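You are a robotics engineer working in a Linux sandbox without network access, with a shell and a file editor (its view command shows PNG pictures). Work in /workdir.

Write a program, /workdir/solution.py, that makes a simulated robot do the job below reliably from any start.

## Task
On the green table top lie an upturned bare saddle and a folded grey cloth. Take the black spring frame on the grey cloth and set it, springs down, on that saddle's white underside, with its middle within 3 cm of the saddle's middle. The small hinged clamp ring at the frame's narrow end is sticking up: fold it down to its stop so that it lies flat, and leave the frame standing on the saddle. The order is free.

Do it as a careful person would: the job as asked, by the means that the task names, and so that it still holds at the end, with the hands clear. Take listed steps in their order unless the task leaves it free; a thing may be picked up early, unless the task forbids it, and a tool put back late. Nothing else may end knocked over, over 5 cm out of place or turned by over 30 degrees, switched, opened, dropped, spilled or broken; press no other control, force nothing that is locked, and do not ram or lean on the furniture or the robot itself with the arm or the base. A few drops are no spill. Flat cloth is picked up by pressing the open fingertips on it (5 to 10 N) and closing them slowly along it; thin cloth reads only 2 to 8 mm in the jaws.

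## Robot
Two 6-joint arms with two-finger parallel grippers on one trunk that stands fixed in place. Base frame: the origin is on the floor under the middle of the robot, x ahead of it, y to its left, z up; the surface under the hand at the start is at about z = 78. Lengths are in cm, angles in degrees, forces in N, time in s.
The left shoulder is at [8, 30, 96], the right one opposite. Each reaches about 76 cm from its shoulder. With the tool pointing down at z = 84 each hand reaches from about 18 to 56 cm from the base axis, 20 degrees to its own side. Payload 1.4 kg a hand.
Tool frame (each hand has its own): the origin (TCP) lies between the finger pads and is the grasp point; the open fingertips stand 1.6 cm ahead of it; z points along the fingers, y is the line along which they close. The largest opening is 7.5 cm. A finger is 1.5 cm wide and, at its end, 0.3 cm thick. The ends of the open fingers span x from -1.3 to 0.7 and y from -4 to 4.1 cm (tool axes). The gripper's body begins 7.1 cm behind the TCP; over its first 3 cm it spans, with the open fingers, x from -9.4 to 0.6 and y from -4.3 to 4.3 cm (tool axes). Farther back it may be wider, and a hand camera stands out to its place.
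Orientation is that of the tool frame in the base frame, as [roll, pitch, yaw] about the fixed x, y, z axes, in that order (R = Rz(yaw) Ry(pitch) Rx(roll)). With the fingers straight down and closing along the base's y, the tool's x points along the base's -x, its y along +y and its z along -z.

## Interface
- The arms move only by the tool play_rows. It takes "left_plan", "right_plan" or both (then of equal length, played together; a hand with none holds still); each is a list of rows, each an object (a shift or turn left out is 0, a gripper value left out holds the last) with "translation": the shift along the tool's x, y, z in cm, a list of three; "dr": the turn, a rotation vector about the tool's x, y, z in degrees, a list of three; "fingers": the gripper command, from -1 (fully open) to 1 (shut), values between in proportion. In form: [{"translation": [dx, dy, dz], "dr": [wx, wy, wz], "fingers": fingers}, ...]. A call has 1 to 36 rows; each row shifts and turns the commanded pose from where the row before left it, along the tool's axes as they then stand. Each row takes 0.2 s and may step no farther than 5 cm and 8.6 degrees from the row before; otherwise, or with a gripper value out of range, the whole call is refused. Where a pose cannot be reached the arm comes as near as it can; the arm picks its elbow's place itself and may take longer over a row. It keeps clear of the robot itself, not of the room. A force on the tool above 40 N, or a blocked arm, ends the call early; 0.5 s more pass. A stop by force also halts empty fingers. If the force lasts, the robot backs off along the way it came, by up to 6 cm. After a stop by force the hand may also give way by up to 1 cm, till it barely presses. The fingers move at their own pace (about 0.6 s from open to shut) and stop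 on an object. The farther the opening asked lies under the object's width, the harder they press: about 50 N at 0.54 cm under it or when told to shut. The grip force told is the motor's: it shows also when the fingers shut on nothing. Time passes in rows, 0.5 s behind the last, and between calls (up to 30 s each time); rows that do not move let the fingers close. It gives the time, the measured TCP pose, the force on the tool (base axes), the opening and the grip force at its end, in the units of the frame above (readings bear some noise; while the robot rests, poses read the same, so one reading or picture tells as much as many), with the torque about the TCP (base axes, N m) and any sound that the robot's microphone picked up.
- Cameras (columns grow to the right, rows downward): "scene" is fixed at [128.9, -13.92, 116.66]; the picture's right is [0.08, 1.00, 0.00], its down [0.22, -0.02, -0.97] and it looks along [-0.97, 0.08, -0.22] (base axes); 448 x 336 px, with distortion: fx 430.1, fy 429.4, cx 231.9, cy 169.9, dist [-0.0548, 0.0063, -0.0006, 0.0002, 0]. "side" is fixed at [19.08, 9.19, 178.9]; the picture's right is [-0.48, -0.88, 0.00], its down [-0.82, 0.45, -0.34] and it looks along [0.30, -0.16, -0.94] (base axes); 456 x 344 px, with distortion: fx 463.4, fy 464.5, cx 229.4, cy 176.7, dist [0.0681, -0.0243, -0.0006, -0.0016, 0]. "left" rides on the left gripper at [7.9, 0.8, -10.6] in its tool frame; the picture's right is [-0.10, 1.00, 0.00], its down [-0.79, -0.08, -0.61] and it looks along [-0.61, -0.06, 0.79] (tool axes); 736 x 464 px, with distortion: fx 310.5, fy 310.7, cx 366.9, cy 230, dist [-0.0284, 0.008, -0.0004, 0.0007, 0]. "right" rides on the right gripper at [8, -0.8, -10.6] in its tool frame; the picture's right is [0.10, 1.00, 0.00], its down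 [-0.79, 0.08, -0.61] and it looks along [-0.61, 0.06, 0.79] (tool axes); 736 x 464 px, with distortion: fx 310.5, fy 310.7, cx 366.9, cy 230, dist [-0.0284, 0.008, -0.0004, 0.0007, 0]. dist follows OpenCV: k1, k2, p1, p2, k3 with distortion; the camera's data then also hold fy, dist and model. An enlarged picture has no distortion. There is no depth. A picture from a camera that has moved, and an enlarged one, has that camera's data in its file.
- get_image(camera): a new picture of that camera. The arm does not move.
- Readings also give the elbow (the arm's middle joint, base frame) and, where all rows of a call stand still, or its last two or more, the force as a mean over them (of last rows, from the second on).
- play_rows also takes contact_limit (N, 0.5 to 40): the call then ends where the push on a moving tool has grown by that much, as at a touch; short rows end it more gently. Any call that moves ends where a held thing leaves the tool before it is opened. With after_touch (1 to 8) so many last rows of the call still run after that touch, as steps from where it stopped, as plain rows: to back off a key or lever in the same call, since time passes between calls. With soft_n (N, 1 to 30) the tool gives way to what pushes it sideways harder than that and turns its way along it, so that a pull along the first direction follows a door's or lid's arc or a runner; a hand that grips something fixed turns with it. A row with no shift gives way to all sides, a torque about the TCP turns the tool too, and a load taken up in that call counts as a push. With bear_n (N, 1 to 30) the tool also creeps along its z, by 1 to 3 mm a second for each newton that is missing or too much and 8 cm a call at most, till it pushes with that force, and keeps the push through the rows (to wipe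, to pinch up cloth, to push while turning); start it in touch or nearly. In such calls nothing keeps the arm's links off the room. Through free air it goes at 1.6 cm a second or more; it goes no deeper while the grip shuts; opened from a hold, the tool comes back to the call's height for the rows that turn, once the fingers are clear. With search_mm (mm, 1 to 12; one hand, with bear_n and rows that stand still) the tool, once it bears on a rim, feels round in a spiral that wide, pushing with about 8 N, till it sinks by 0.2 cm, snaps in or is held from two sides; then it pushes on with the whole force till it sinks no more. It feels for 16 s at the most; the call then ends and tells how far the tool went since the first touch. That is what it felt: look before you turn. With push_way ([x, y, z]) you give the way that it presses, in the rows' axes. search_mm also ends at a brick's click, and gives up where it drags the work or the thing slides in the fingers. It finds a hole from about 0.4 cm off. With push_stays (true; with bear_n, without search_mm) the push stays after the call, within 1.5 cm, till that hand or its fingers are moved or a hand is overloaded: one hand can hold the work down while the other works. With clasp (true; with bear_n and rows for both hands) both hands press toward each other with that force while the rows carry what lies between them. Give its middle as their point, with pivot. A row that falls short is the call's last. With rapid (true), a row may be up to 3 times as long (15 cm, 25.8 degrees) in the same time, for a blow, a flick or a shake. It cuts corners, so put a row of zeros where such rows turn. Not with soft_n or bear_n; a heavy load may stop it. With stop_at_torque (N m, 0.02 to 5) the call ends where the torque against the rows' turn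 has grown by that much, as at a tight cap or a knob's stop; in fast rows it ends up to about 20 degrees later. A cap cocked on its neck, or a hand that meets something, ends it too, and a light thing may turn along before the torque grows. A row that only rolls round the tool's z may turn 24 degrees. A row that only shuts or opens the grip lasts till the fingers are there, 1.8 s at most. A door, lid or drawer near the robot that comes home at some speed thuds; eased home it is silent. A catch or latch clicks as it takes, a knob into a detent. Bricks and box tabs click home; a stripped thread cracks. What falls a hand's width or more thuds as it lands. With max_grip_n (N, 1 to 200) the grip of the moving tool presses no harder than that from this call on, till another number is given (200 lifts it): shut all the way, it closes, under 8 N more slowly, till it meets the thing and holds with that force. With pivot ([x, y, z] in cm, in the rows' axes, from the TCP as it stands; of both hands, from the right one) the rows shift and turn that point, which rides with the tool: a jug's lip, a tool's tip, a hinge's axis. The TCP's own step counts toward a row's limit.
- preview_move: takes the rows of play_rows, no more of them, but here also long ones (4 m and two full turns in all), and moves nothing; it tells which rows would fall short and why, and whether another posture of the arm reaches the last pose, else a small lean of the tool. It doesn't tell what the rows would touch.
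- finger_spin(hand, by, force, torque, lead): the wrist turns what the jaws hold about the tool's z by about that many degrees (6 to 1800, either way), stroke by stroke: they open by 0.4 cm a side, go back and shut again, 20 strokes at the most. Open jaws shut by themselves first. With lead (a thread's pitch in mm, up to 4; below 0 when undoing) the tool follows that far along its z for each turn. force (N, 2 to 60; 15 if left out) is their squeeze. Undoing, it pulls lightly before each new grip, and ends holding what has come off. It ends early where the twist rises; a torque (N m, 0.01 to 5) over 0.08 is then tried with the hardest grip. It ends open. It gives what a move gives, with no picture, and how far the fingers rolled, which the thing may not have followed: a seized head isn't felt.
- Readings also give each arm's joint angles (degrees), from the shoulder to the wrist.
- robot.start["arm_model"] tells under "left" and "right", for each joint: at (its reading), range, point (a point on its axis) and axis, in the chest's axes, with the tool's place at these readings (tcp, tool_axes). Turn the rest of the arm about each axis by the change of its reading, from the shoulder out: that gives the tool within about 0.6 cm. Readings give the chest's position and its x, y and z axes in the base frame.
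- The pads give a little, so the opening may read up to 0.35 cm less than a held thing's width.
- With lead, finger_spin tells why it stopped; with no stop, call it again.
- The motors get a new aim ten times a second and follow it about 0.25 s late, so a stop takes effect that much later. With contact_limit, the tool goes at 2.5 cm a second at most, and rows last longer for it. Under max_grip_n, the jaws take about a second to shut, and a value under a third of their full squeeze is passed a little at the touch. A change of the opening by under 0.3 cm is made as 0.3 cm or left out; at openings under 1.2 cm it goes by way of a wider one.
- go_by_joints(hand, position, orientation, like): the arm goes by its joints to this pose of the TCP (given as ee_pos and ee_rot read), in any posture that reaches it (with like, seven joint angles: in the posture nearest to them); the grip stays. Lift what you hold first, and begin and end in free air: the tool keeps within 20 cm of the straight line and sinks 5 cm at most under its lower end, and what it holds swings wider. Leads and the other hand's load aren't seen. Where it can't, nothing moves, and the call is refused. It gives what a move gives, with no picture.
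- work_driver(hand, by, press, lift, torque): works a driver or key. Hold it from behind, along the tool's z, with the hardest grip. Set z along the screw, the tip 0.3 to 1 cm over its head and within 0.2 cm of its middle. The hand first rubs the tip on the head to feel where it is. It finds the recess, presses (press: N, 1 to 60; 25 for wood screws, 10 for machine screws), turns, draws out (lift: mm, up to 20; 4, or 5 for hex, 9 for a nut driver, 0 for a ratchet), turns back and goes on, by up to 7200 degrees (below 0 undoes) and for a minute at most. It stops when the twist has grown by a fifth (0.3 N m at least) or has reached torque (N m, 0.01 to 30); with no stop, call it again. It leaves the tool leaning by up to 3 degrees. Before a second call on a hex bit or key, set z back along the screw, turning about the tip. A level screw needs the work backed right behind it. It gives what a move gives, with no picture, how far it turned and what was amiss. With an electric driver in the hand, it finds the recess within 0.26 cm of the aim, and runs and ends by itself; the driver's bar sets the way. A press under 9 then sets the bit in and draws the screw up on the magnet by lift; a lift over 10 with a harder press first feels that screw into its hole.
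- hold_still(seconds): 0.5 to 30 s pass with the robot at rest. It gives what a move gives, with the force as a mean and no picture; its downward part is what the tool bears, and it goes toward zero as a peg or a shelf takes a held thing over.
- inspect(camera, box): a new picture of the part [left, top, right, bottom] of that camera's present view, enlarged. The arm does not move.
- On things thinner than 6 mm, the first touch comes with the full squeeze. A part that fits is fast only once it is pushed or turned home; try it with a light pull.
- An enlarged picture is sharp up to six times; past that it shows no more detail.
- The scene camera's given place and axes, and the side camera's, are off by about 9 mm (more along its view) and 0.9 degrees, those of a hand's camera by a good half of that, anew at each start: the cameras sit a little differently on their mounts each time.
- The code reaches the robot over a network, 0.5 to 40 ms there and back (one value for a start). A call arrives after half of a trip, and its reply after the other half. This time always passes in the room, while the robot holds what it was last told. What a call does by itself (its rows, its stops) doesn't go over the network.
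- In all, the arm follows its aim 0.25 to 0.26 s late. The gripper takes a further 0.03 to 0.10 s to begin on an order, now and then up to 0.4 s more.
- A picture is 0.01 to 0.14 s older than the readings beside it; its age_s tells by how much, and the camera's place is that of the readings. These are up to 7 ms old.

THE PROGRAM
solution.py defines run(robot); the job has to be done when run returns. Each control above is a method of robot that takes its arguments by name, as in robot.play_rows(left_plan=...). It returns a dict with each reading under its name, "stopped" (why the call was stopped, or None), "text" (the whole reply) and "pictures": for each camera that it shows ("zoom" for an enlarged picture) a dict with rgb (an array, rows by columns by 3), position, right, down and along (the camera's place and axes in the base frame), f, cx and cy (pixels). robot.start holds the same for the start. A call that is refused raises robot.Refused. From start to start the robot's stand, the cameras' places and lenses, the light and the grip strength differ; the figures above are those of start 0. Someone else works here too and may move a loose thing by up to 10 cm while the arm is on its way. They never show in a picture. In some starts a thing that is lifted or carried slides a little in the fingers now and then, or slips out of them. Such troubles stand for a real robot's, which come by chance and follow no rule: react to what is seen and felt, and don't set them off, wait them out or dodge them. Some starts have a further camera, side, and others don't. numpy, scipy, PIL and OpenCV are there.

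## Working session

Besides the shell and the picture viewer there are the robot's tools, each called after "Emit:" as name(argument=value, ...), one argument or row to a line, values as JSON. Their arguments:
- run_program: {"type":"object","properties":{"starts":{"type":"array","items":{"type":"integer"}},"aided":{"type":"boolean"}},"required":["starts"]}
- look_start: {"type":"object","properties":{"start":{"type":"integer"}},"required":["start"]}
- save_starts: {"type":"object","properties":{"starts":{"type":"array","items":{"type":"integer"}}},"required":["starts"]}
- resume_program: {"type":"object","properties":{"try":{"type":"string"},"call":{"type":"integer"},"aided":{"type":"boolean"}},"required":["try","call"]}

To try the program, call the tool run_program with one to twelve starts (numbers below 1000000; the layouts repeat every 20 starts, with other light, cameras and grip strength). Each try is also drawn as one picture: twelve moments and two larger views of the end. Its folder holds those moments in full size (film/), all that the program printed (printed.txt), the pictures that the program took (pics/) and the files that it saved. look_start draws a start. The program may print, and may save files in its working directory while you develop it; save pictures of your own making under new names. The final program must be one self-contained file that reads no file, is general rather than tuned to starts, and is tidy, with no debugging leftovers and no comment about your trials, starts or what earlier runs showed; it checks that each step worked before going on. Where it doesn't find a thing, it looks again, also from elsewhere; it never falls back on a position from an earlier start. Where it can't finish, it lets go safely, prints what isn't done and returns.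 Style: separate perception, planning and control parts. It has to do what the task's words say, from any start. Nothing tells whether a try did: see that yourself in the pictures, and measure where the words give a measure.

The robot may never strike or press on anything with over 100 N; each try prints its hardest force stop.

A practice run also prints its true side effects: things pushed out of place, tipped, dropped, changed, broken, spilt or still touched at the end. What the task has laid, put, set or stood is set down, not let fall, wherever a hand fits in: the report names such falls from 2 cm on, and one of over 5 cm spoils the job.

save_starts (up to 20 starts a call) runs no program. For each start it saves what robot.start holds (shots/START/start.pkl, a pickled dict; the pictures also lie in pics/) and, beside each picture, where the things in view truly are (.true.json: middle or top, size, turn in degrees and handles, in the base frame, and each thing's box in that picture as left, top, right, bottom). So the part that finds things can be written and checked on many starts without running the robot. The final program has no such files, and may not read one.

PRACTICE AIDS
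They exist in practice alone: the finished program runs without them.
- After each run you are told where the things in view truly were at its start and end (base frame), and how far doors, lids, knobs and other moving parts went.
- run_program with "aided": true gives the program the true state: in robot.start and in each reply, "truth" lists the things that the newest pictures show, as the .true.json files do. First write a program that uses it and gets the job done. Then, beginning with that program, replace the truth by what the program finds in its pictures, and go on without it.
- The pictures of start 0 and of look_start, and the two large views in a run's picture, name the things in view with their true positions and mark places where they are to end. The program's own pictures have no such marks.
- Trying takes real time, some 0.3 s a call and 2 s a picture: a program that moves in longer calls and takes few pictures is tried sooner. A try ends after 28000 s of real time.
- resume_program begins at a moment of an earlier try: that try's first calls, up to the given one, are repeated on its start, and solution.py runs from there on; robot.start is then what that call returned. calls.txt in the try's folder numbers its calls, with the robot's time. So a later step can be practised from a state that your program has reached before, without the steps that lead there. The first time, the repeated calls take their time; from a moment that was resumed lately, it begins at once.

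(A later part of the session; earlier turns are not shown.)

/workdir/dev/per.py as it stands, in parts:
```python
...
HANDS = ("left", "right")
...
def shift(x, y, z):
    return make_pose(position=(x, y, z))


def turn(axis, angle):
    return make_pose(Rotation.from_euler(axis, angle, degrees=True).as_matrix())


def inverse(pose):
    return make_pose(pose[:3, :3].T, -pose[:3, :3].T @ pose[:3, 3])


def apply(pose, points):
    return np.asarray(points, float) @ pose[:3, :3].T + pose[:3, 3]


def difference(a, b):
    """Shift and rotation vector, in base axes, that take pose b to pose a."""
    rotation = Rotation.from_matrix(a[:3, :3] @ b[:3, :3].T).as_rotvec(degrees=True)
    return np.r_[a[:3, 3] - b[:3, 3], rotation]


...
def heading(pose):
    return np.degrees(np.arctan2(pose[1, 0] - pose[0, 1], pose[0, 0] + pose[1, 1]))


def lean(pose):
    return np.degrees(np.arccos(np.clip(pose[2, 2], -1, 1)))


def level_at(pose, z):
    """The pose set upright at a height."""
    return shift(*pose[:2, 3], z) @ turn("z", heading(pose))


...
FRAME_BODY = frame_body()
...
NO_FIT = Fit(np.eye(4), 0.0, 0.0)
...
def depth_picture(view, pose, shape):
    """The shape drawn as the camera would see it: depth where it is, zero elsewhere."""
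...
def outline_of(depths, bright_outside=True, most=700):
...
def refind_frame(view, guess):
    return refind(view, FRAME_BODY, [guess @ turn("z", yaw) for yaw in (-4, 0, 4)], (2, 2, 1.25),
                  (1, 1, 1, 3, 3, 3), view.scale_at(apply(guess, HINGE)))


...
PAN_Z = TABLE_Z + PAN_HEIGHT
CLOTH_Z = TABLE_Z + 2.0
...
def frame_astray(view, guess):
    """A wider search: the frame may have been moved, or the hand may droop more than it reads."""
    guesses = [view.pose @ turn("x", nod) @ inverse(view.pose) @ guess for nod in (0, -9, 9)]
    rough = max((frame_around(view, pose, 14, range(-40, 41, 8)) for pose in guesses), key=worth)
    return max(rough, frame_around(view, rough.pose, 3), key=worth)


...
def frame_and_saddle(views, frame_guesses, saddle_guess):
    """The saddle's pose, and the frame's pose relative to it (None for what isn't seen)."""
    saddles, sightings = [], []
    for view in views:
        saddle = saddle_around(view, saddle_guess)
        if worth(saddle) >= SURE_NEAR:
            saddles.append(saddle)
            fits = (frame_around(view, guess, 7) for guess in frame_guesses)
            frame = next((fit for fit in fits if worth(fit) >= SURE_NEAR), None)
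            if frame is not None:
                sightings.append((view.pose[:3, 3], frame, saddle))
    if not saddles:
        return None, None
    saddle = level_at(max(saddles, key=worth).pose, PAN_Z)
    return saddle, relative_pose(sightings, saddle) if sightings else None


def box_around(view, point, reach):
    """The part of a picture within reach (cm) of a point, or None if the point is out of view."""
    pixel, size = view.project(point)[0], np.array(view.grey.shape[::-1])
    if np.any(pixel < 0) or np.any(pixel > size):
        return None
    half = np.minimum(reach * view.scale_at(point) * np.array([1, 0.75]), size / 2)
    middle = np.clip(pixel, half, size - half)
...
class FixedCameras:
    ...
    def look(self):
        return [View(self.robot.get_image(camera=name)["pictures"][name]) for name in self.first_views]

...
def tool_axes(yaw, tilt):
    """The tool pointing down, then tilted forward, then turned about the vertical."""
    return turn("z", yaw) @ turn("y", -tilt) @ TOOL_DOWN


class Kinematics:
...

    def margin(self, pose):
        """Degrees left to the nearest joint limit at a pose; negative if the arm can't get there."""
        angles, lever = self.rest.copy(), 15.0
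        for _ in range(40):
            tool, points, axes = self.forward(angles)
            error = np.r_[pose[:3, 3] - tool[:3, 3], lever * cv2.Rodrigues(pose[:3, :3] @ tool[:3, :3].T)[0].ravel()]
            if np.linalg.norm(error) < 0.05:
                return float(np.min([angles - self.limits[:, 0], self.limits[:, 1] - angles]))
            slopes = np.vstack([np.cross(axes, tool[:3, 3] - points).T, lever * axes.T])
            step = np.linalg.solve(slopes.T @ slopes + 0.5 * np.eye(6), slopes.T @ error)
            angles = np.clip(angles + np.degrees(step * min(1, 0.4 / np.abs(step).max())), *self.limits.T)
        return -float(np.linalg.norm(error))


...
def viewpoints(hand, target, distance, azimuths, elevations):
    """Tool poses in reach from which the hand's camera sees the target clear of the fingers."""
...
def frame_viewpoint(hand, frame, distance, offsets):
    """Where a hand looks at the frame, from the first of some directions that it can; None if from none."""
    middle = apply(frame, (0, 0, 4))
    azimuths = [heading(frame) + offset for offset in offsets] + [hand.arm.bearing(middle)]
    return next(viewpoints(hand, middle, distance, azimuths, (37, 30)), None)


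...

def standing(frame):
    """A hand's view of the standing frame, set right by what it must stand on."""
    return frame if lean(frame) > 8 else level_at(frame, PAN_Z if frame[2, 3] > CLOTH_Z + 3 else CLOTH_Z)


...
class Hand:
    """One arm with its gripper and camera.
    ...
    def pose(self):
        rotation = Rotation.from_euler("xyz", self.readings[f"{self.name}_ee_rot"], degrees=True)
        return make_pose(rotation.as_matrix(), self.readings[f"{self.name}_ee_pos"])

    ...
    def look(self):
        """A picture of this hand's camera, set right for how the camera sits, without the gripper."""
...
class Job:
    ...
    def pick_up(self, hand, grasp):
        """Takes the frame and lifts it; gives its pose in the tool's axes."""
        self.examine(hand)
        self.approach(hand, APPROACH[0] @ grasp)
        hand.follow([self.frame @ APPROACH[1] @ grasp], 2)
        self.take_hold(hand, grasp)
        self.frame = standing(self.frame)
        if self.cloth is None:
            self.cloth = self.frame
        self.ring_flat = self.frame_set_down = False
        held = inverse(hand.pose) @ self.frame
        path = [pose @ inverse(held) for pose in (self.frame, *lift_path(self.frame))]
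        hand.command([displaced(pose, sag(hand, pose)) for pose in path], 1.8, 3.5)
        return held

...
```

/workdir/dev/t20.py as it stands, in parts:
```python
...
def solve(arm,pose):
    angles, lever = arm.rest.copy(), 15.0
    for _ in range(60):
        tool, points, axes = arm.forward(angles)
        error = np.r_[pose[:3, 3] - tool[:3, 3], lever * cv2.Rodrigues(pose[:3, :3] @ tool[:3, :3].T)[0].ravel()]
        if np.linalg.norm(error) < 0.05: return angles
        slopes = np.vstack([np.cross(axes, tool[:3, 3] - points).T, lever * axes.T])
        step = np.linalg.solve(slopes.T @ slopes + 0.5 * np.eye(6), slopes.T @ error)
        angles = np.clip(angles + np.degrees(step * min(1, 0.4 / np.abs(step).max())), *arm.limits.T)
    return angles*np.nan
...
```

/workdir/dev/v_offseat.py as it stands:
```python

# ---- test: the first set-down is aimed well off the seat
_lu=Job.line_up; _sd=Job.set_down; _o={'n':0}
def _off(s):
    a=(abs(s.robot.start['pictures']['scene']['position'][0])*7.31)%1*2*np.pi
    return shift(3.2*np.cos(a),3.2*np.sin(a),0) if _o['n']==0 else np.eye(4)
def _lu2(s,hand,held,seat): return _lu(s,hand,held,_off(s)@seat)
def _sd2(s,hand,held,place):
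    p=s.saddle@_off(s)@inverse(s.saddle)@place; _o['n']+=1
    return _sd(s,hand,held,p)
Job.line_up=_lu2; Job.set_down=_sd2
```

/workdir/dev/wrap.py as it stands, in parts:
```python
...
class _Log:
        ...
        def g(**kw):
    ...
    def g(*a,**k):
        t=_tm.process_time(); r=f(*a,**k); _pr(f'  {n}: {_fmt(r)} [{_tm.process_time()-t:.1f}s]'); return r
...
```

```bash
cd /workdir; cat > dev/t49.py <<'EOF'
import sys,pickle,time,re; sys.path.insert(0,'dev')
from per import *
np.set_printoptions(precision=2,suppress=True,linewidth=200)
class R: pass
ims=[]
for d,pairs in (('runs/040_start319',((69,71),(85,91))),('runs/040_start317',((64,67),(100,103)))):
    L=pickle.load(open(d+'/log.pkl','rb'))
    rb=R(); rb.start=L[0][2]; hands={n:Hand(rb,n) for n in HANDS}; h=hands['left']
    print(d,h.mount.score)
    for a,b in pairs:
        while L[a][0]!='get_image': a-=1
        th=L[a][2]['truth']; th=th['things'] if isinstance(th,dict) else th
        f=[t for t in th if t['name']=='spring frame' and t['centre'][0]<78 and abs(t['centre'][1])<45][0]
        F=shift(*f['centre'])@turn('z',f['yaw']+90)@shift(0,0,-4.3)
        rb.get_image=lambda camera:L[a][2]; h.readings=L[a-1][2]; v=h.look(); g=frame_astray(v,F)
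        print(a,'joints',h.readings['left_joint angles'],'examine %.2f'%g.score,difference(g.pose,F))
        rb.get_image=lambda camera:L[b][2]; h.readings=L[b-1][2]; v=h.look()
        best=NO_FIT
        for nod in (-12,-8,-4,0,4,8,12):
            gg=v.pose@turn('x',nod)@inverse(v.pose)@g.pose
            for dz in (-2,0,2):
                ft=refind_frame(v,shift(0,0,dz)@gg)
                if ft.score>best.score: best=ft
        print(b,'joints',h.readings['left_joint angles'],'near %.2f'%best.score,difference(best.pose,F),' vs examine',difference(best.pose,g.pose))
        im=v.rgb.copy()
        for P,c in ((g.pose,(255,0,0)),(best.pose,(0,255,0))):
            for p in outline_of(depth_picture(v,P,FRAME_BODY),most=3000).pixels.astype(int): im[p[1],p[0]]=c
        ims.append(im[:,:,::-1])
cv2.imwrite('dev/m319.png',np.vstack([np.hstack(ims[:2]),np.hstack(ims[2:])]))
EOF
python3 dev/t49.py
```

```text
runs/040_start319 0.8653159743525355
69 joints [43.4, 42.8, 0.0, 37.9, 62.3, 88.2, -2.3] examine 0.65 [ 0.45 -3.27  4.85 -7.3  -3.07  1.47]
71 joints [45.3, 24.6, 0.0, 92.1, -6.6, 88.8, 2.2] near 0.38 [-1.93 -2.36  1.55 -4.72 -0.87 -0.48]  vs examine [-2.38  0.91 -3.3   2.6   2.1  -2.02]Traceback (most recent call last):
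  File "/workdir/dev/t49.py", line 15, in <module>
    rb.get_image=lambda camera:L[a][2]; h.readings=L[a-1][2]; v=h.look(); g=frame_astray(v,F)
                                                                ~~~~~~^^
  File "/workdir/dev/per.py", line 981, in look
    picture = self.robot.get_image(camera=self.name)["pictures"][self.name]
              ~~~~~~~~~~~~~~~~~~~~~~~~~~~~~~~~~~~~~~~~~~~~~~~~~~^^^^^^^^^^^
KeyError: 'left'
```

View /workdir/dev/m319.png

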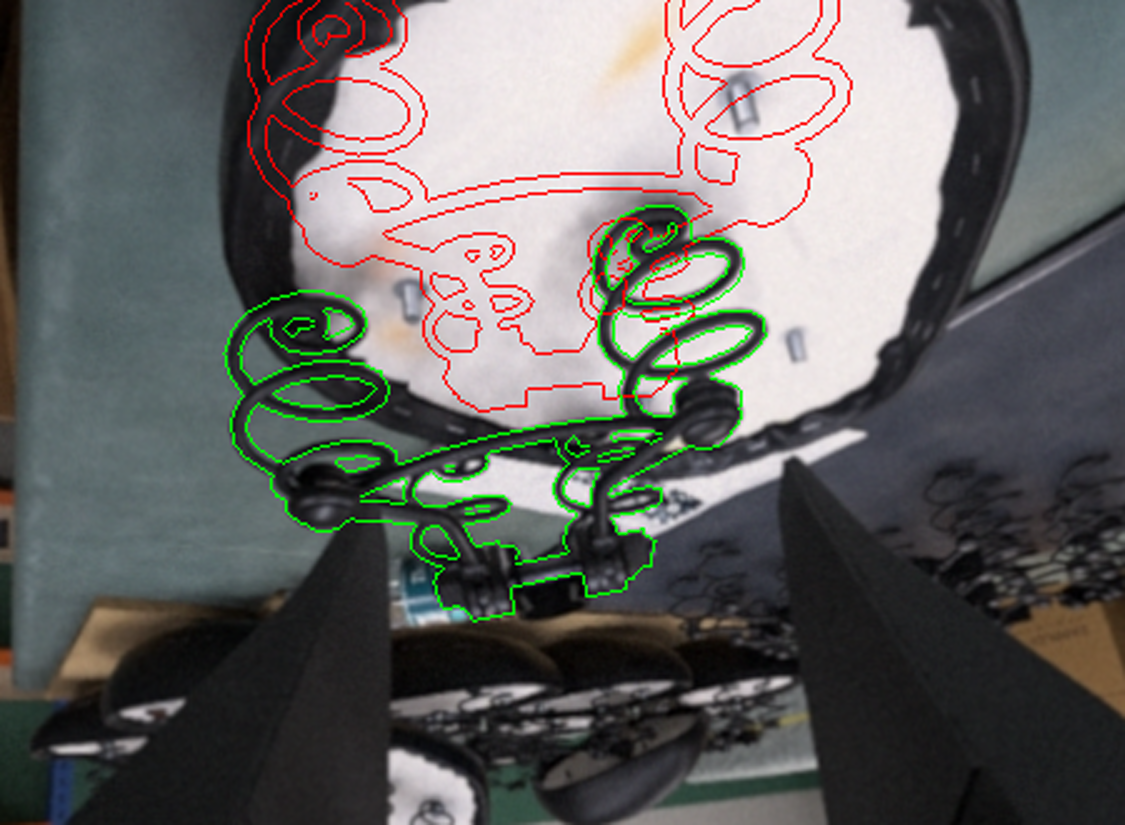

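```bash
cd /workdir; sed -i "s/while L\[a\]\[0\]!='get_image': a-=1/while L[a][0]!='get_image' or L[a][1]['camera']!='left': a-=1/; s/(85,91)/(88,91)/" dev/t49.py; python3 dev/t49.py
```

```text
runs/040_start319 0.8653159743525355
69 joints [43.4, 42.8, 0.0, 37.9, 62.3, 88.2, -2.3] examine 0.65 [ 0.45 -3.27  4.85 -7.3  -3.07  1.47]
71 joints [45.3, 24.6, 0.0, 92.1, -6.6, 88.8, 2.2] near 0.38 [-1.93 -2.36  1.55 -4.72 -0.87 -0.48]  vs examine [-2.38  0.91 -3.3   2.6   2.1  -2.02]
86 joints [44.0, 50.3, 0.0, 26.2, 66.8, 88.7, -1.4] examine 0.63 [ 0.72 -3.55  5.43 -7.95 -3.09  1.39]
91 joints [45.2, 23.5, 0.0, 92.0, -6.8, 88.3, 2.9] near 0.44 [-1.58 -2.43  3.   -6.48 -0.75 -1.08]  vs examine [-2.3   1.12 -2.43  1.51  2.18 -2.58]
runs/040_start317 0.8701417165022344
64 joints [52.0, 47.6, 0.0, 28.4, 63.7, 108.9, 22.8] examine 0.64 [ 0.32 -3.09  3.63 -6.4  -1.94  0.5 ]
67 joints [42.4, 37.4, 0.0, 77.2, -8.1, 85.0, 1.8] near 0.46 [-0.29 -1.67  2.07 -5.41 -1.11  0.53]  vs examine [-0.6   1.42 -1.55  0.98  0.84 -0.  ]
100 joints [52.1, 50.8, 0.0, 22.2, 66.8, 109.0, 22.8] examine 0.65 [ 0.68 -3.48  4.47 -7.01 -2.55  0.4 ]
103 joints [42.4, 37.6, 0.0, 75.9, -8.4, 85.1, 2.0] near 0.32 [ 0.79 -3.49  1.78 -2.99 -0.95  4.07]  vs examine [ 0.11 -0.01 -2.69  3.94  1.84  3.66]
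```

View /workdir/dev/m319.png

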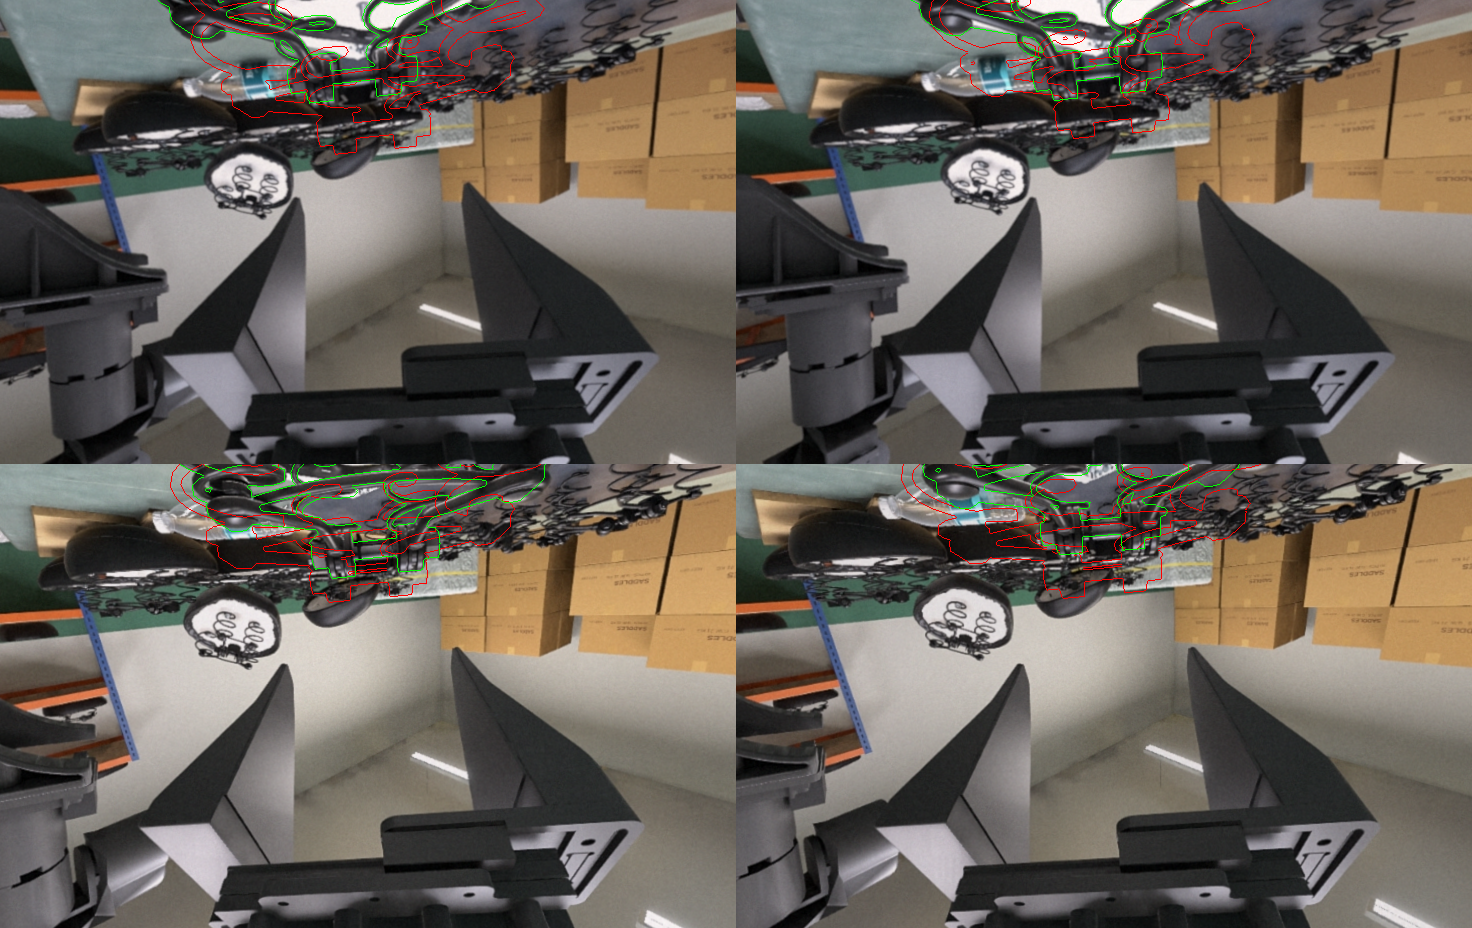

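```bash
cd /workdir; cat > dev/t50.py <<'EOF'
import sys,pickle,time,re; sys.path.insert(0,'dev')
from per import *
np.set_printoptions(precision=0,suppress=True,linewidth=200)
class R: pass
L=pickle.load(open('runs/040_start319/log.pkl','rb'))
rb=R(); rb.start=L[0][2]; hands={n:Hand(rb,n) for n in HANDS}
print(hands['left'].arm.limits.tolist())
def post(hand,target,distance,azimuth,elevation):
    mount, sight = hand.mount.pose, np.radians(20)
    line = mount[:3, :3] @ (0, -np.sin(sight), np.cos(sight))
    off_tool = np.degrees(np.arctan2(-line[0], line[2]))
    axes = tool_axes(azimuth, 90 - elevation - off_tool)
    return shift(*(target - axes[:3, :3] @ (mount[:3, 3] + distance * line))) @ axes, 90 - elevation - off_tool
for name,F in (('cloth A',shift(56.9,13,80)),('cloth B',shift(56.9,18,80)),('cloth C',shift(51.9,13,80)),
   ('sad A',shift(55.9,-17.6,85.8)@turn('z',-48)),('sad A+3',shift(58.4,-19,85.8)@turn('z',-48)),('sad B',shift(55.9,-12.6,85.8)@turn('z',-48)),('sad C',shift(50.9,-17.6,85.8)@turn('z',-48))):
    for h in hands.values():
        if 'cloth' in name and h.name=='right': continue
        print(name,h.name)
        for dist in (28,34):
          for el in (37,30,24):
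            print('   d',dist,'el',el,'tilt %.0f'%post(h,apply(F,(0,0,4)),dist,0,el)[1],np.array([h.arm.margin(post(h,apply(F,(0,0,4)),dist,heading(F)+o,el)[0]) for o in (0,20,-20,40,-40)]))
EOF
python3 dev/t50.py
```

```text
[[-148.0, 173.0], [-88.0, 118.0], [2.0, 175.0], [-88.0, 88.0], [2.0, 178.0], [-118.0, 118.0]]
cloth A left
   d 28 el 37 tilt 35 [50. 36. 53. 10. 47.]
   d 28 el 30 tilt 42 [64. 47. 64. 17. 61.]
   d 28 el 24 tilt 48 [57. 49. 53. 22. 61.]
   d 34 el 37 tilt 35 [43. 27. 47. -2. 40.]
   d 34 el 30 tilt 42 [56. 38. 59.  4. 53.]
   d 34 el 24 tilt 48 [52. 45. 46.  7. 57.]
cloth B left
   d 28 el 37 tilt 35 [52. 42. 53. 21. 45.]
   d 28 el 30 tilt 42 [63. 53. 62. 28. 58.]
   d 28 el 24 tilt 48 [52. 52. 51. 33. 57.]
   d 34 el 37 tilt 35 [45. 33. 46.  9. 37.]
   d 34 el 30 tilt 42 [58. 44. 57. 16. 49.]
   d 34 el 24 tilt 48 [46. 48. 45. 20. 52.]
cloth C left
   d 28 el 37 tilt 35 [51. 38. 55. 15. 50.]
   d 28 el 30 tilt 42 [58. 47. 54. 19. 60.]
   d 28 el 24 tilt 48 [48. 46. 43. 21. 50.]
   d 34 el 37 tilt 35 [42. 27. 47.  2. 41.]
   d 34 el 30 tilt 42 [53. 35. 50.  5. 53.]
   d 34 el 24 tilt 48 [45. 41. 38.  6. 47.]
sad A left
   d 28 el 37 tilt 35 [-3. -3. -5. -6. -8.]
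   d 28 el 30 tilt 42 [36. 29. -1. -3. -5.]
   d 28 el 24 tilt 48 [57. 53. 42. -0. -4.]
   d 34 el 37 tilt 35 [-2. -2. -4. -5. -8.]
   d 34 el 30 tilt 42 [39. 35. 18. -2. -6.]
   d 34 el 24 tilt 48 [57. 53. 43. 26. -3.]
sad A right
   d 28 el 37 tilt 35 [ -3.  21.  -8.  36. -10.]
   d 28 el 30 tilt 42 [ -2.  31.  -9.  49. -11.]
   d 28 el 24 tilt 48 [  2.  40.  -9.  60. -11.]
   d 34 el 37 tilt 35 [ -6.  10. -10.  28. -11.]
   d 34 el 30 tilt 42 [ -6.  21. -11.  41. -11.]
   d 34 el 24 tilt 48 [-10.  28. -11.  52. -12.]
sad A+3 left
   d 28 el 37 tilt 35 [ -5.  -5.  -6.  -8. -10.]
   d 28 el 30 tilt 42 [-1. -2. -3. -4. -8.]
   d 28 el 24 tilt 48 [51. 46. -0. -2. -5.]
   d 34 el 37 tilt 35 [ -3.  -4.  -5.  -7. -10.]
   d 34 el 30 tilt 42 [33. 27. -2. -4. -8.]
   d 34 el 24 tilt 48 [54. 51. 37. -1. -5.]
sad A+3 right
   d 28 el 37 tilt 35 [ -6.  20.  -8.  36. -11.]
   d 28 el 30 tilt 42 [ -3.  33.  -9.  50. -10.]
   d 28 el 24 tilt 48 [  3.  42.  -8.  62. -10.]
   d 34 el 37 tilt 35 [ -8.  11. -10.  29. -12.]
   d 34 el 30 tilt 42 [ -6.  23.  -9.  43. -11.]
   d 34 el 24 tilt 48 [ -9.  32. -10.  54. -11.]
sad B left
   d 28 el 37 tilt 35 [-1. -1. -3. -3. -7.]
   d 28 el 30 tilt 42 [43. 43. 25. 20. -4.]
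   d 28 el 24 tilt 48 [60. 59. 45. 41. -3.]
   d 34 el 37 tilt 35 [17. 16. -2. -2. -6.]
   d 34 el 30 tilt 42 [43. 42. 25. 20. -5.]
   d 34 el 24 tilt 48 [59. 58. 43. 38. -3.]
sad B right
   d 28 el 37 tilt 35 [ -6.  12.  -8.  32. -10.]
   d 28 el 30 tilt 42 [ -4.  23.  -9.  45. -11.]
   d 28 el 24 tilt 48 [ -3.  31. -10.  56. -11.]
   d 34 el 37 tilt 35 [-11.   1.  -9.  24. -11.]
   d 34 el 30 tilt 42 [ -8.  12. -11.  37. -11.]
   d 34 el 24 tilt 48 [ -5.  19. -11.  48. -12.]
sad C left
   d 28 el 37 tilt 35 [-0. -1. -2. -4. -5.]
   d 28 el 30 tilt 42 [45. 39. 35. -1. -3.]
   d 28 el 24 tilt 48 [62. 56. 52. 31. -0.]
   d 34 el 37 tilt 35 [20.  8. -1. -3. -5.]
   d 34 el 30 tilt 42 [44. 38. 34. -0. -2.]
   d 34 el 24 tilt 48 [60. 54. 50. 27. -0.]
sad C right
   d 28 el 37 tilt 35 [ -0.  23. -10.  37. -13.]
   d 28 el 30 tilt 42 [  3.  31.  -9.  48. -13.]
   d 28 el 24 tilt 48 [  4.  37. -17.  58. -12.]
   d 34 el 37 tilt 35 [-13.  11. -13.  27. -13.]
   d 34 el 30 tilt 42 [ -9.  18. -12.  38. -13.]
   d 34 el 24 tilt 48 [ -7.  23. -16.  46. -13.]
```

```bash
cd /workdir; python3 - <<'EOF'
def sub(f,a,b):
    s=open(f).read(); assert s.count(a)==1,(f,a,s.count(a)); open(f,'w').write(s.replace(a,b))
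P='src/e_plan.py'
sub(P,'''    def margin(self, pose):
        """Degrees left to the nearest joint limit at a pose; negative if the arm can't get there."""
''','''    def angles_at(self, pose):
        """The joint angles at a pose; None if the arm can't get there."""
''')
sub(P,'''                return float(np.min([angles - self.limits[:, 0], self.limits[:, 1] - angles]))
''','''                return angles
''')
sub(P,'''        return -float(np.linalg.norm(error))
''','''        return None

    def margin(self, pose):
        """Degrees left to the nearest joint limit at a pose; negative if the arm can't get there."""
        angles = self.angles_at(pose)
        return -1.0 if angles is None else float(np.abs(angles - self.limits.T).min())

    def is_stretched(self, pose):
        """Whether the elbow is nearly straight at a pose in reach; the arm then droops more than it reads."""
        return self.angles_at(pose)[2] < 50
''')
sub(P,'''    """Where a hand looks at the frame, from the first of some directions that it can; None if from none."""
''','''    """Where a hand looks at the frame, from the first of some directions that suits it; None if from none."""
''')
sub(P,'''    return next(viewpoints(hand, middle, distance, azimuths, (37, 30)), None)
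''','''    return min(viewpoints(hand, middle, distance, azimuths, (37, 30, 24)), key=hand.arm.is_stretched, default=None)
''')
sub(P,'''def standing(frame):
    """A hand's view of the standing frame, set right by what it must stand on."""
    return frame if lean(frame) > 8 else level_at(frame, PAN_Z if frame[2, 3] > CLOTH_Z + 3 else CLOTH_Z)
''','''def standing(frame, saddle):
    """A hand's view of the standing frame, set right by what it must stand on."""
    on_saddle = np.linalg.norm(frame[:2, 3] - saddle[:2, 3]) < 12
    return frame if lean(frame) > 8 else level_at(frame, PAN_Z if on_saddle else CLOTH_Z)
''')
sub('src/g_job.py',"standing(self.frame)","standing(self.frame, self.saddle)")
EOF
sh dev/build.sh; cat dev/v_offseat.py >> solution.py; cat > dev/t51.py <<'EOF'
import sys,pickle,time,re; sys.path.insert(0,'dev')
from per import *
np.set_printoptions(precision=0,suppress=True,linewidth=200)
class R: pass
L=pickle.load(open('runs/040_start319/log.pkl','rb'))
rb=R(); rb.start=L[0][2]; hands={n:Hand(rb,n) for n in HANDS}
for name,F in (('cloth A',shift(56.9,13,80)),('cloth B',shift(56.9,18,80)),('cloth C',shift(51.9,13,80)),('cloth far',shift(66,13,80)),('cloth near',shift(44,13,80)),
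   ('sad A',shift(55.9,-17.6,85.8)@turn('z',-48)),('sad A+3',shift(58.4,-19,85.8)@turn('z',-48)),('sad B',shift(55.9,-12.6,85.8)@turn('z',-48)),('sad C',shift(50.9,-17.6,85.8)@turn('z',-48))):
    for h in hands.values():
        if 'cloth' in name and h.name=='right': continue
        for dist,offs in ((28, (0, 20, -20, 40, -40)), (34, (25, -25, 45, -45))):
            t=time.time(); p=frame_viewpoint(h,F,dist,offs)
            print(name,h.name,dist,None if p is None else (p[:3,3],round(180-lean(p)),h.arm.angles_at(p)),'%.2f'%(time.time()-t))
EOF
python3 dev/t51.py
```

```text
cloth A left 28 (array([47., 14., 97.]), 35, array([ 25.,  17.,  92.,  38., 104.,  21.])) 0.03
cloth A left 34 (array([ 43.,   8., 100.]), 35, array([ 38.,  25.,  71.,  66., 121.,  58.])) 0.04
cloth B left 28 (array([47., 19., 97.]), 35, array([ 18.,  13.,  97.,  36., 100.,  15.])) 0.03
cloth B left 34 (array([ 43.,  13., 100.]), 35, array([ 32.,  17.,  82.,  60., 119.,  51.])) 0.03
cloth C left 28 (array([42., 14., 97.]), 35, array([ 28.,   7., 103.,  37., 106.,  24.])) 0.03
cloth C left 34 (array([ 38.,   8., 100.]), 35, array([ 43.,  17.,  82.,  66., 122.,  63.])) 0.05
cloth far left 28 (array([56., 14., 97.]), 35, array([ 20.,  37.,  62.,  47., 101.,  17.])) 0.05
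cloth far left 34 (array([51.,  7., 98.]), 42, array([ 35.,  37.,  59.,  59., 126.,  52.])) 0.04
cloth near left 28 (array([34., 14., 97.]), 35, array([ 36.,  -7., 117.,  40., 110.,  31.])) 0.04
cloth near left 34 (array([ 31.,   8., 100.]), 35, array([ 52.,   7.,  94.,  71., 124.,  75.])) 0.05
sad A left 28 (array([ 48.,  -8., 100.]), 48, array([41., 34., 67., 31., 85., -5.])) 0.10
sad A left 34 (array([ 40., -10., 102.]), 48, array([ 55.,  27.,  71.,  39., 113.,  23.])) 0.09
sad A right 28 (array([ 48., -14., 102.]), 35, array([ 27.,  27.,  64.,  67., 118.,  50.])) 0.08
sad A right 34 (array([ 43., -13., 106.]), 35, array([ 32.,  19.,  67.,  72., 118.,  49.])) 0.06
sad A+3 left 28 (array([ 51.,  -9., 100.]), 48, array([40., 42., 53., 37., 84., -5.])) 0.12
sad A+3 left 34 (array([ 42., -11., 102.]), 48, array([ 54.,  34.,  61.,  42., 112.,  21.])) 0.09
sad A+3 right 28 (array([ 51., -15., 102.]), 35, array([ 24.,  31.,  58.,  68., 117.,  46.])) 0.08
sad A+3 right 34 (array([ 46., -14., 106.]), 35, array([ 28.,  22.,  63.,  71., 117.,  45.])) 0.06
sad B left 28 (array([ 49.,  -4., 101.]), 42, array([37., 35., 59., 45., 82., -9.])) 0.08
sad B left 34 (array([ 41.,  -5., 104.]), 42, array([ 49.,  26.,  66.,  49., 107.,  20.])) 0.07
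sad B right 28 (array([ 47.,  -8., 101.]), 42, array([ 37.,  29.,  65.,  65., 128.,  58.])) 0.09
sad B right 34 (array([ 43.,  -8., 106.]), 35, array([ 38.,  28.,  53.,  79., 120.,  55.])) 0.06
sad C left 28 (array([ 44.,  -9., 101.]), 42, array([45., 33., 61., 43., 88., -2.])) 0.09
sad C left 34 (array([ 36., -10., 104.]), 42, array([ 58.,  30.,  60.,  54., 113.,  28.])) 0.07
sad C right 28 (array([ 43.,  -9., 100.]), 48, array([ 42.,  33.,  63.,  84., 138.,  90.])) 0.07
sad C right 34 (array([ 38., -13., 106.]), 35, array([ 36.,   9.,  79.,  72., 120.,  54.])) 0.06
```

Emit:
run_program(
  starts=[319,317,305,310],
  aided=true,
)

```text
start 319: the program ran to its end; ended at 134 s after 106 calls; force stops 0; side effects: none; picture: runs/041_start319/film.png
truly, at the start (base frame, cm): spring frame middle [56.9, 13.0, 84.3], turned -90.0 degrees; bicycle saddle middle [55.9, -17.6, 82.4], turned -111.0 degrees; seat post clamp middle [58.6, 13.0, 89.3], turned to 80.0 degrees (shut 0.0, open 100.0); flange nut middle [51.0, -31.6, 78.3], turned -50.0 degrees; flange nut middle [55.1, -36.6, 78.3], turned -21.0 degrees; flange nut middle [57.0, -33.7, 78.3], turned -67.0 degrees; flange nut middle [57.2, -35.0, 78.3], turned -44.0 degrees; flange nut middle [58.9, -32.0, 78.3], turned -90.0 degrees; folded cleaning cloth middle [57.0, 13.0, 79.0], turned -90.0 degrees; torn bag of nuts middle [72.2, -38.7, 79.4]
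truly, at the end (base frame, cm): spring frame middle [54.8, -16.8, 90.1], turned -137.0 degrees; bicycle saddle middle [55.7, -17.6, 82.4], turned -111.0 degrees; seat post clamp middle [57.1, -19.1, 93.2], turned to -0.0 degrees (shut 0.0, open 100.0); flange nut middle [51.0, -31.6, 78.3], turned -50.0 degrees; flange nut middle [55.1, -36.6, 78.3], turned -21.0 degrees; flange nut middle [57.0, -33.7, 78.3], turned -67.0 degrees; flange nut middle [57.2, -35.0, 78.3], turned -44.0 degrees; flange nut middle [58.9, -32.0, 78.3], turned -90.0 degrees; folded cleaning cloth middle [57.1, 12.9, 79.0], turned -89.0 degrees; torn bag of nuts middle [72.2, -38.7, 79.4]
truly, parts that move: seat post clamp turns from 0 (shut) to 100 (open) degrees: 80 at the start, -0 to 80 on the way, -0 at the end; seat post clamp turns from 0 (shut) to 100 (open) degrees: 28.9 at the start, 0.1 to 28.9 on the way, 0.1 at the end; seat post clamp turns from 0 (shut) to 100 (open) degrees: -0 at the start, -0 to -0 on the way, -0 at the end; seat post clamp turns from 0 (shut) to 100 (open) degrees: -0 at the start, -0 to -0 on the way, -0 at the end; seat post clamp turns from 0 (shut) to 100 (open) degrees: -0 at the start, -0 to -0 on the way, -0 at the end

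start 317: the program ran to its end; ended at 127 s after 99 calls; force stops 0; side effects: none; picture: runs/041_start317/film.png
truly, at the start (base frame, cm): spring frame middle [56.9, 13.0, 84.3], turned -90.0 degrees; bicycle saddle middle [55.9, -17.6, 82.4], turned -111.0 degrees; seat post clamp middle [58.6, 13.0, 89.3], turned to 80.0 degrees (shut 0.0, open 100.0); flange nut middle [51.0, -31.6, 78.3], turned -50.0 degrees; flange nut middle [55.1, -36.6, 78.3], turned -21.0 degrees; flange nut middle [57.0, -33.7, 78.3], turned -67.0 degrees; flange nut middle [57.2, -35.0, 78.3], turned -44.0 degrees; flange nut middle [58.9, -32.0, 78.3], turned -90.0 degrees; folded cleaning cloth middle [57.0, 13.0, 79.0], turned -90.0 degrees; torn bag of nuts middle [72.2, -38.7, 79.4]
truly, at the end (base frame, cm): spring frame middle [54.0, -16.6, 90.1], turned -136.0 degrees; bicycle saddle middle [55.9, -17.6, 82.4], turned -111.0 degrees; seat post clamp middle [56.3, -18.9, 93.2], turned to -0.0 degrees (shut 0.0, open 100.0); flange nut middle [51.0, -31.6, 78.3], turned -50.0 degrees; flange nut middle [55.1, -36.6, 78.3], turned -21.0 degrees; flange nut middle [57.0, -33.7, 78.3], turned -67.0 degrees; flange nut middle [57.2, -35.0, 78.3], turned -44.0 degrees; flange nut middle [58.9, -32.0, 78.3], turned -90.0 degrees; folded cleaning cloth middle [57.0, 13.0, 79.0], turned -90.0 degrees; torn bag of nuts middle [72.2, -38.7, 79.4]
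truly, parts that move: seat post clamp turns from 0 (shut) to 100 (open) degrees: 80 at the start, -0 to 80 on the way, -0 at the end; seat post clamp turns from 0 (shut) to 100 (open) degrees: 24.7 at the start, -0 to 24.7 on the way, -0 at the end; seat post clamp turns from 0 (shut) to 100 (open) degrees: -0 at the start, -0 to -0 on the way, -0 at the end; seat post clamp turns from 0 (shut) to 100 (open) degrees: -0 at the start, -0 to -0 on the way, -0 at the end; seat post clamp turns from 0 (shut) to 100 (open) degrees: -0 at the start, -0 to -0 on the way, -0 at the end

start 305: the program ran to its end; ended at 359 s after 193 calls; force stops 0; side effects: none; picture: runs/041_start305/film.png
truly, at the start (base frame, cm): spring frame middle [56.9, 13.0, 84.3], turned -90.0 degrees; bicycle saddle middle [55.9, -17.6, 82.4], turned -111.0 degrees; seat post clamp middle [58.6, 13.0, 89.3], turned to 80.0 degrees (shut 0.0, open 100.0); flange nut middle [51.0, -31.6, 78.3], turned -50.0 degrees; flange nut middle [55.1, -36.6, 78.3], turned -21.0 degrees; flange nut middle [57.0, -33.7, 78.3], turned -67.0 degrees; flange nut middle [57.2, -35.0, 78.3], turned -44.0 degrees; flange nut middle [58.9, -32.0, 78.3], turned -90.0 degrees; folded cleaning cloth middle [57.0, 13.0, 79.0], turned -90.0 degrees; torn bag of nuts middle [72.2, -38.7, 79.4]
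truly, at the end (base frame, cm): spring frame middle [58.4, -19.3, 90.1], turned -140.0 degrees; bicycle saddle middle [55.9, -17.6, 82.4], turned -111.0 degrees; seat post clamp middle [60.5, -21.9, 93.2], turned to -0.0 degrees (shut 0.0, open 100.0); flange nut middle [51.0, -31.6, 78.3], turned -50.0 degrees; flange nut middle [55.1, -36.6, 78.3], turned -21.0 degrees; flange nut middle [57.0, -33.7, 78.3], turned -67.0 degrees; flange nut middle [57.2, -35.0, 78.3], turned -44.0 degrees; flange nut middle [58.9, -32.0, 78.3], turned -90.0 degrees; folded cleaning cloth middle [57.0, 13.1, 79.0], turned -90.0 degrees; torn bag of nuts middle [72.2, -38.7, 79.4]
truly, parts that move: seat post clamp turns from 0 (shut) to 100 (open) degrees: 80 at the start, -0 to 80 on the way, -0 at the end; seat post clamp turns from 0 (shut) to 100 (open) degrees: 28.8 at the start, -0 to 28.8 on the way, -0 at the end; seat post clamp turns from 0 (shut) to 100 (open) degrees: -0 at the start, -0 to -0 on the way, -0 at the end; seat post clamp turns from 0 (shut) to 100 (open) degrees: -0 at the start, -0 to -0 on the way, -0 at the end; seat post clamp turns from 0 (shut) to 100 (open) degrees: -0 at the start, -0 to -0 on the way, -0 at the end
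Looking again: stopped in row 8 (left hand): the held thing left the tool; the commanded pose is now the measured one
Looking again: the spring frame or the saddle is out of reach
Looking again: the spring frame or the saddle is out of reach
Looking again: the spring frame or the saddle is out of reach
Looking again: the spring frame or the saddle is out of reach
Looking again: the spring frame or the saddle is out of reach
Looking again: the spring frame or the saddle is out of reach
Looking again: the spring frame or the saddle is out of reach
Looking again: the spring frame or the saddle is out of reach
Looking again: the spring frame or the saddle is out of reach
Looking again: the spring frame or the saddle is out of reach
Not done: the spring frame wasn't seen to stand in the middle of the saddle.

start 310: the program ran to its end; ended at 142 s after 106 calls; force stops 0; side effects: none; picture: runs/041_start310/film.png
truly, at the start (base frame, cm): spring frame middle [56.9, 18.0, 84.3], turned -90.0 degrees; bicycle saddle middle [55.9, -12.6, 82.4], turned -111.0 degrees; seat post clamp middle [58.6, 18.0, 89.3], turned to 80.0 degrees (shut 0.0, open 100.0); flange nut middle [51.0, -26.6, 78.3], turned -50.0 degrees; flange nut middle [55.1, -31.6, 78.3], turned -21.0 degrees; flange nut middle [57.0, -28.7, 78.3], turned -67.0 degrees; flange nut middle [57.2, -30.0, 78.3], turned -44.0 degrees; flange nut middle [58.9, -27.0, 78.3], turned -90.0 degrees; folded cleaning cloth middle [57.0, 18.0, 79.0], turned -90.0 degrees; torn bag of nuts middle [72.2, -33.7, 79.4]; water bottle middle [67.9, -60.0, 81.0], turned -53.0 degrees
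truly, at the end (base frame, cm): spring frame middle [57.4, -13.6, 90.1], turned -134.0 degrees; bicycle saddle middle [55.9, -12.6, 82.4], turned -111.0 degrees; seat post clamp middle [59.8, -15.8, 93.2], turned to -0.0 degrees (shut 0.0, open 100.0); flange nut middle [51.0, -26.6, 78.3], turned -50.0 degrees; flange nut middle [55.1, -31.6, 78.3], turned -21.0 degrees; flange nut middle [57.2, -30.0, 78.3], turned -44.0 degrees; flange nut middle [57.0, -28.7, 78.3], turned -67.0 degrees; flange nut middle [58.9, -27.0, 78.3], turned -90.0 degrees; folded cleaning cloth middle [57.0, 18.0, 79.0], turned -90.0 degrees; bottle cap middle [59.3, -66.6, 81.0], turned -53.0 degrees; torn bag of nuts middle [72.2, -33.7, 79.4]; water bottle middle [67.9, -60.0, 81.0], turned -53.0 degrees
truly, parts that move: seat post clamp turns from 0 (shut) to 100 (open) degrees: 80 at the start, -0 to 80 on the way, -0 at the end; seat post clamp turns from 0 (shut) to 100 (open) degrees: 19.7 at the start, -0 to 19.7 on the way, -0 at the end; seat post clamp turns from 0 (shut) to 100 (open) degrees: -0 at the start, -0 to -0 on the way, -0 at the end; seat post clamp turns from 0 (shut) to 100 (open) degrees: -0 at the start, -0 to -0 on the way, -0 at the end; seat post clamp turns from 0 (shut) to 100 (open) degrees: -0 at the start, -0 to -0 on the way, -0 at the end
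Looking again: stopped in row 9 (left hand): the held thing left the tool; the commanded pose is now the measured one
```

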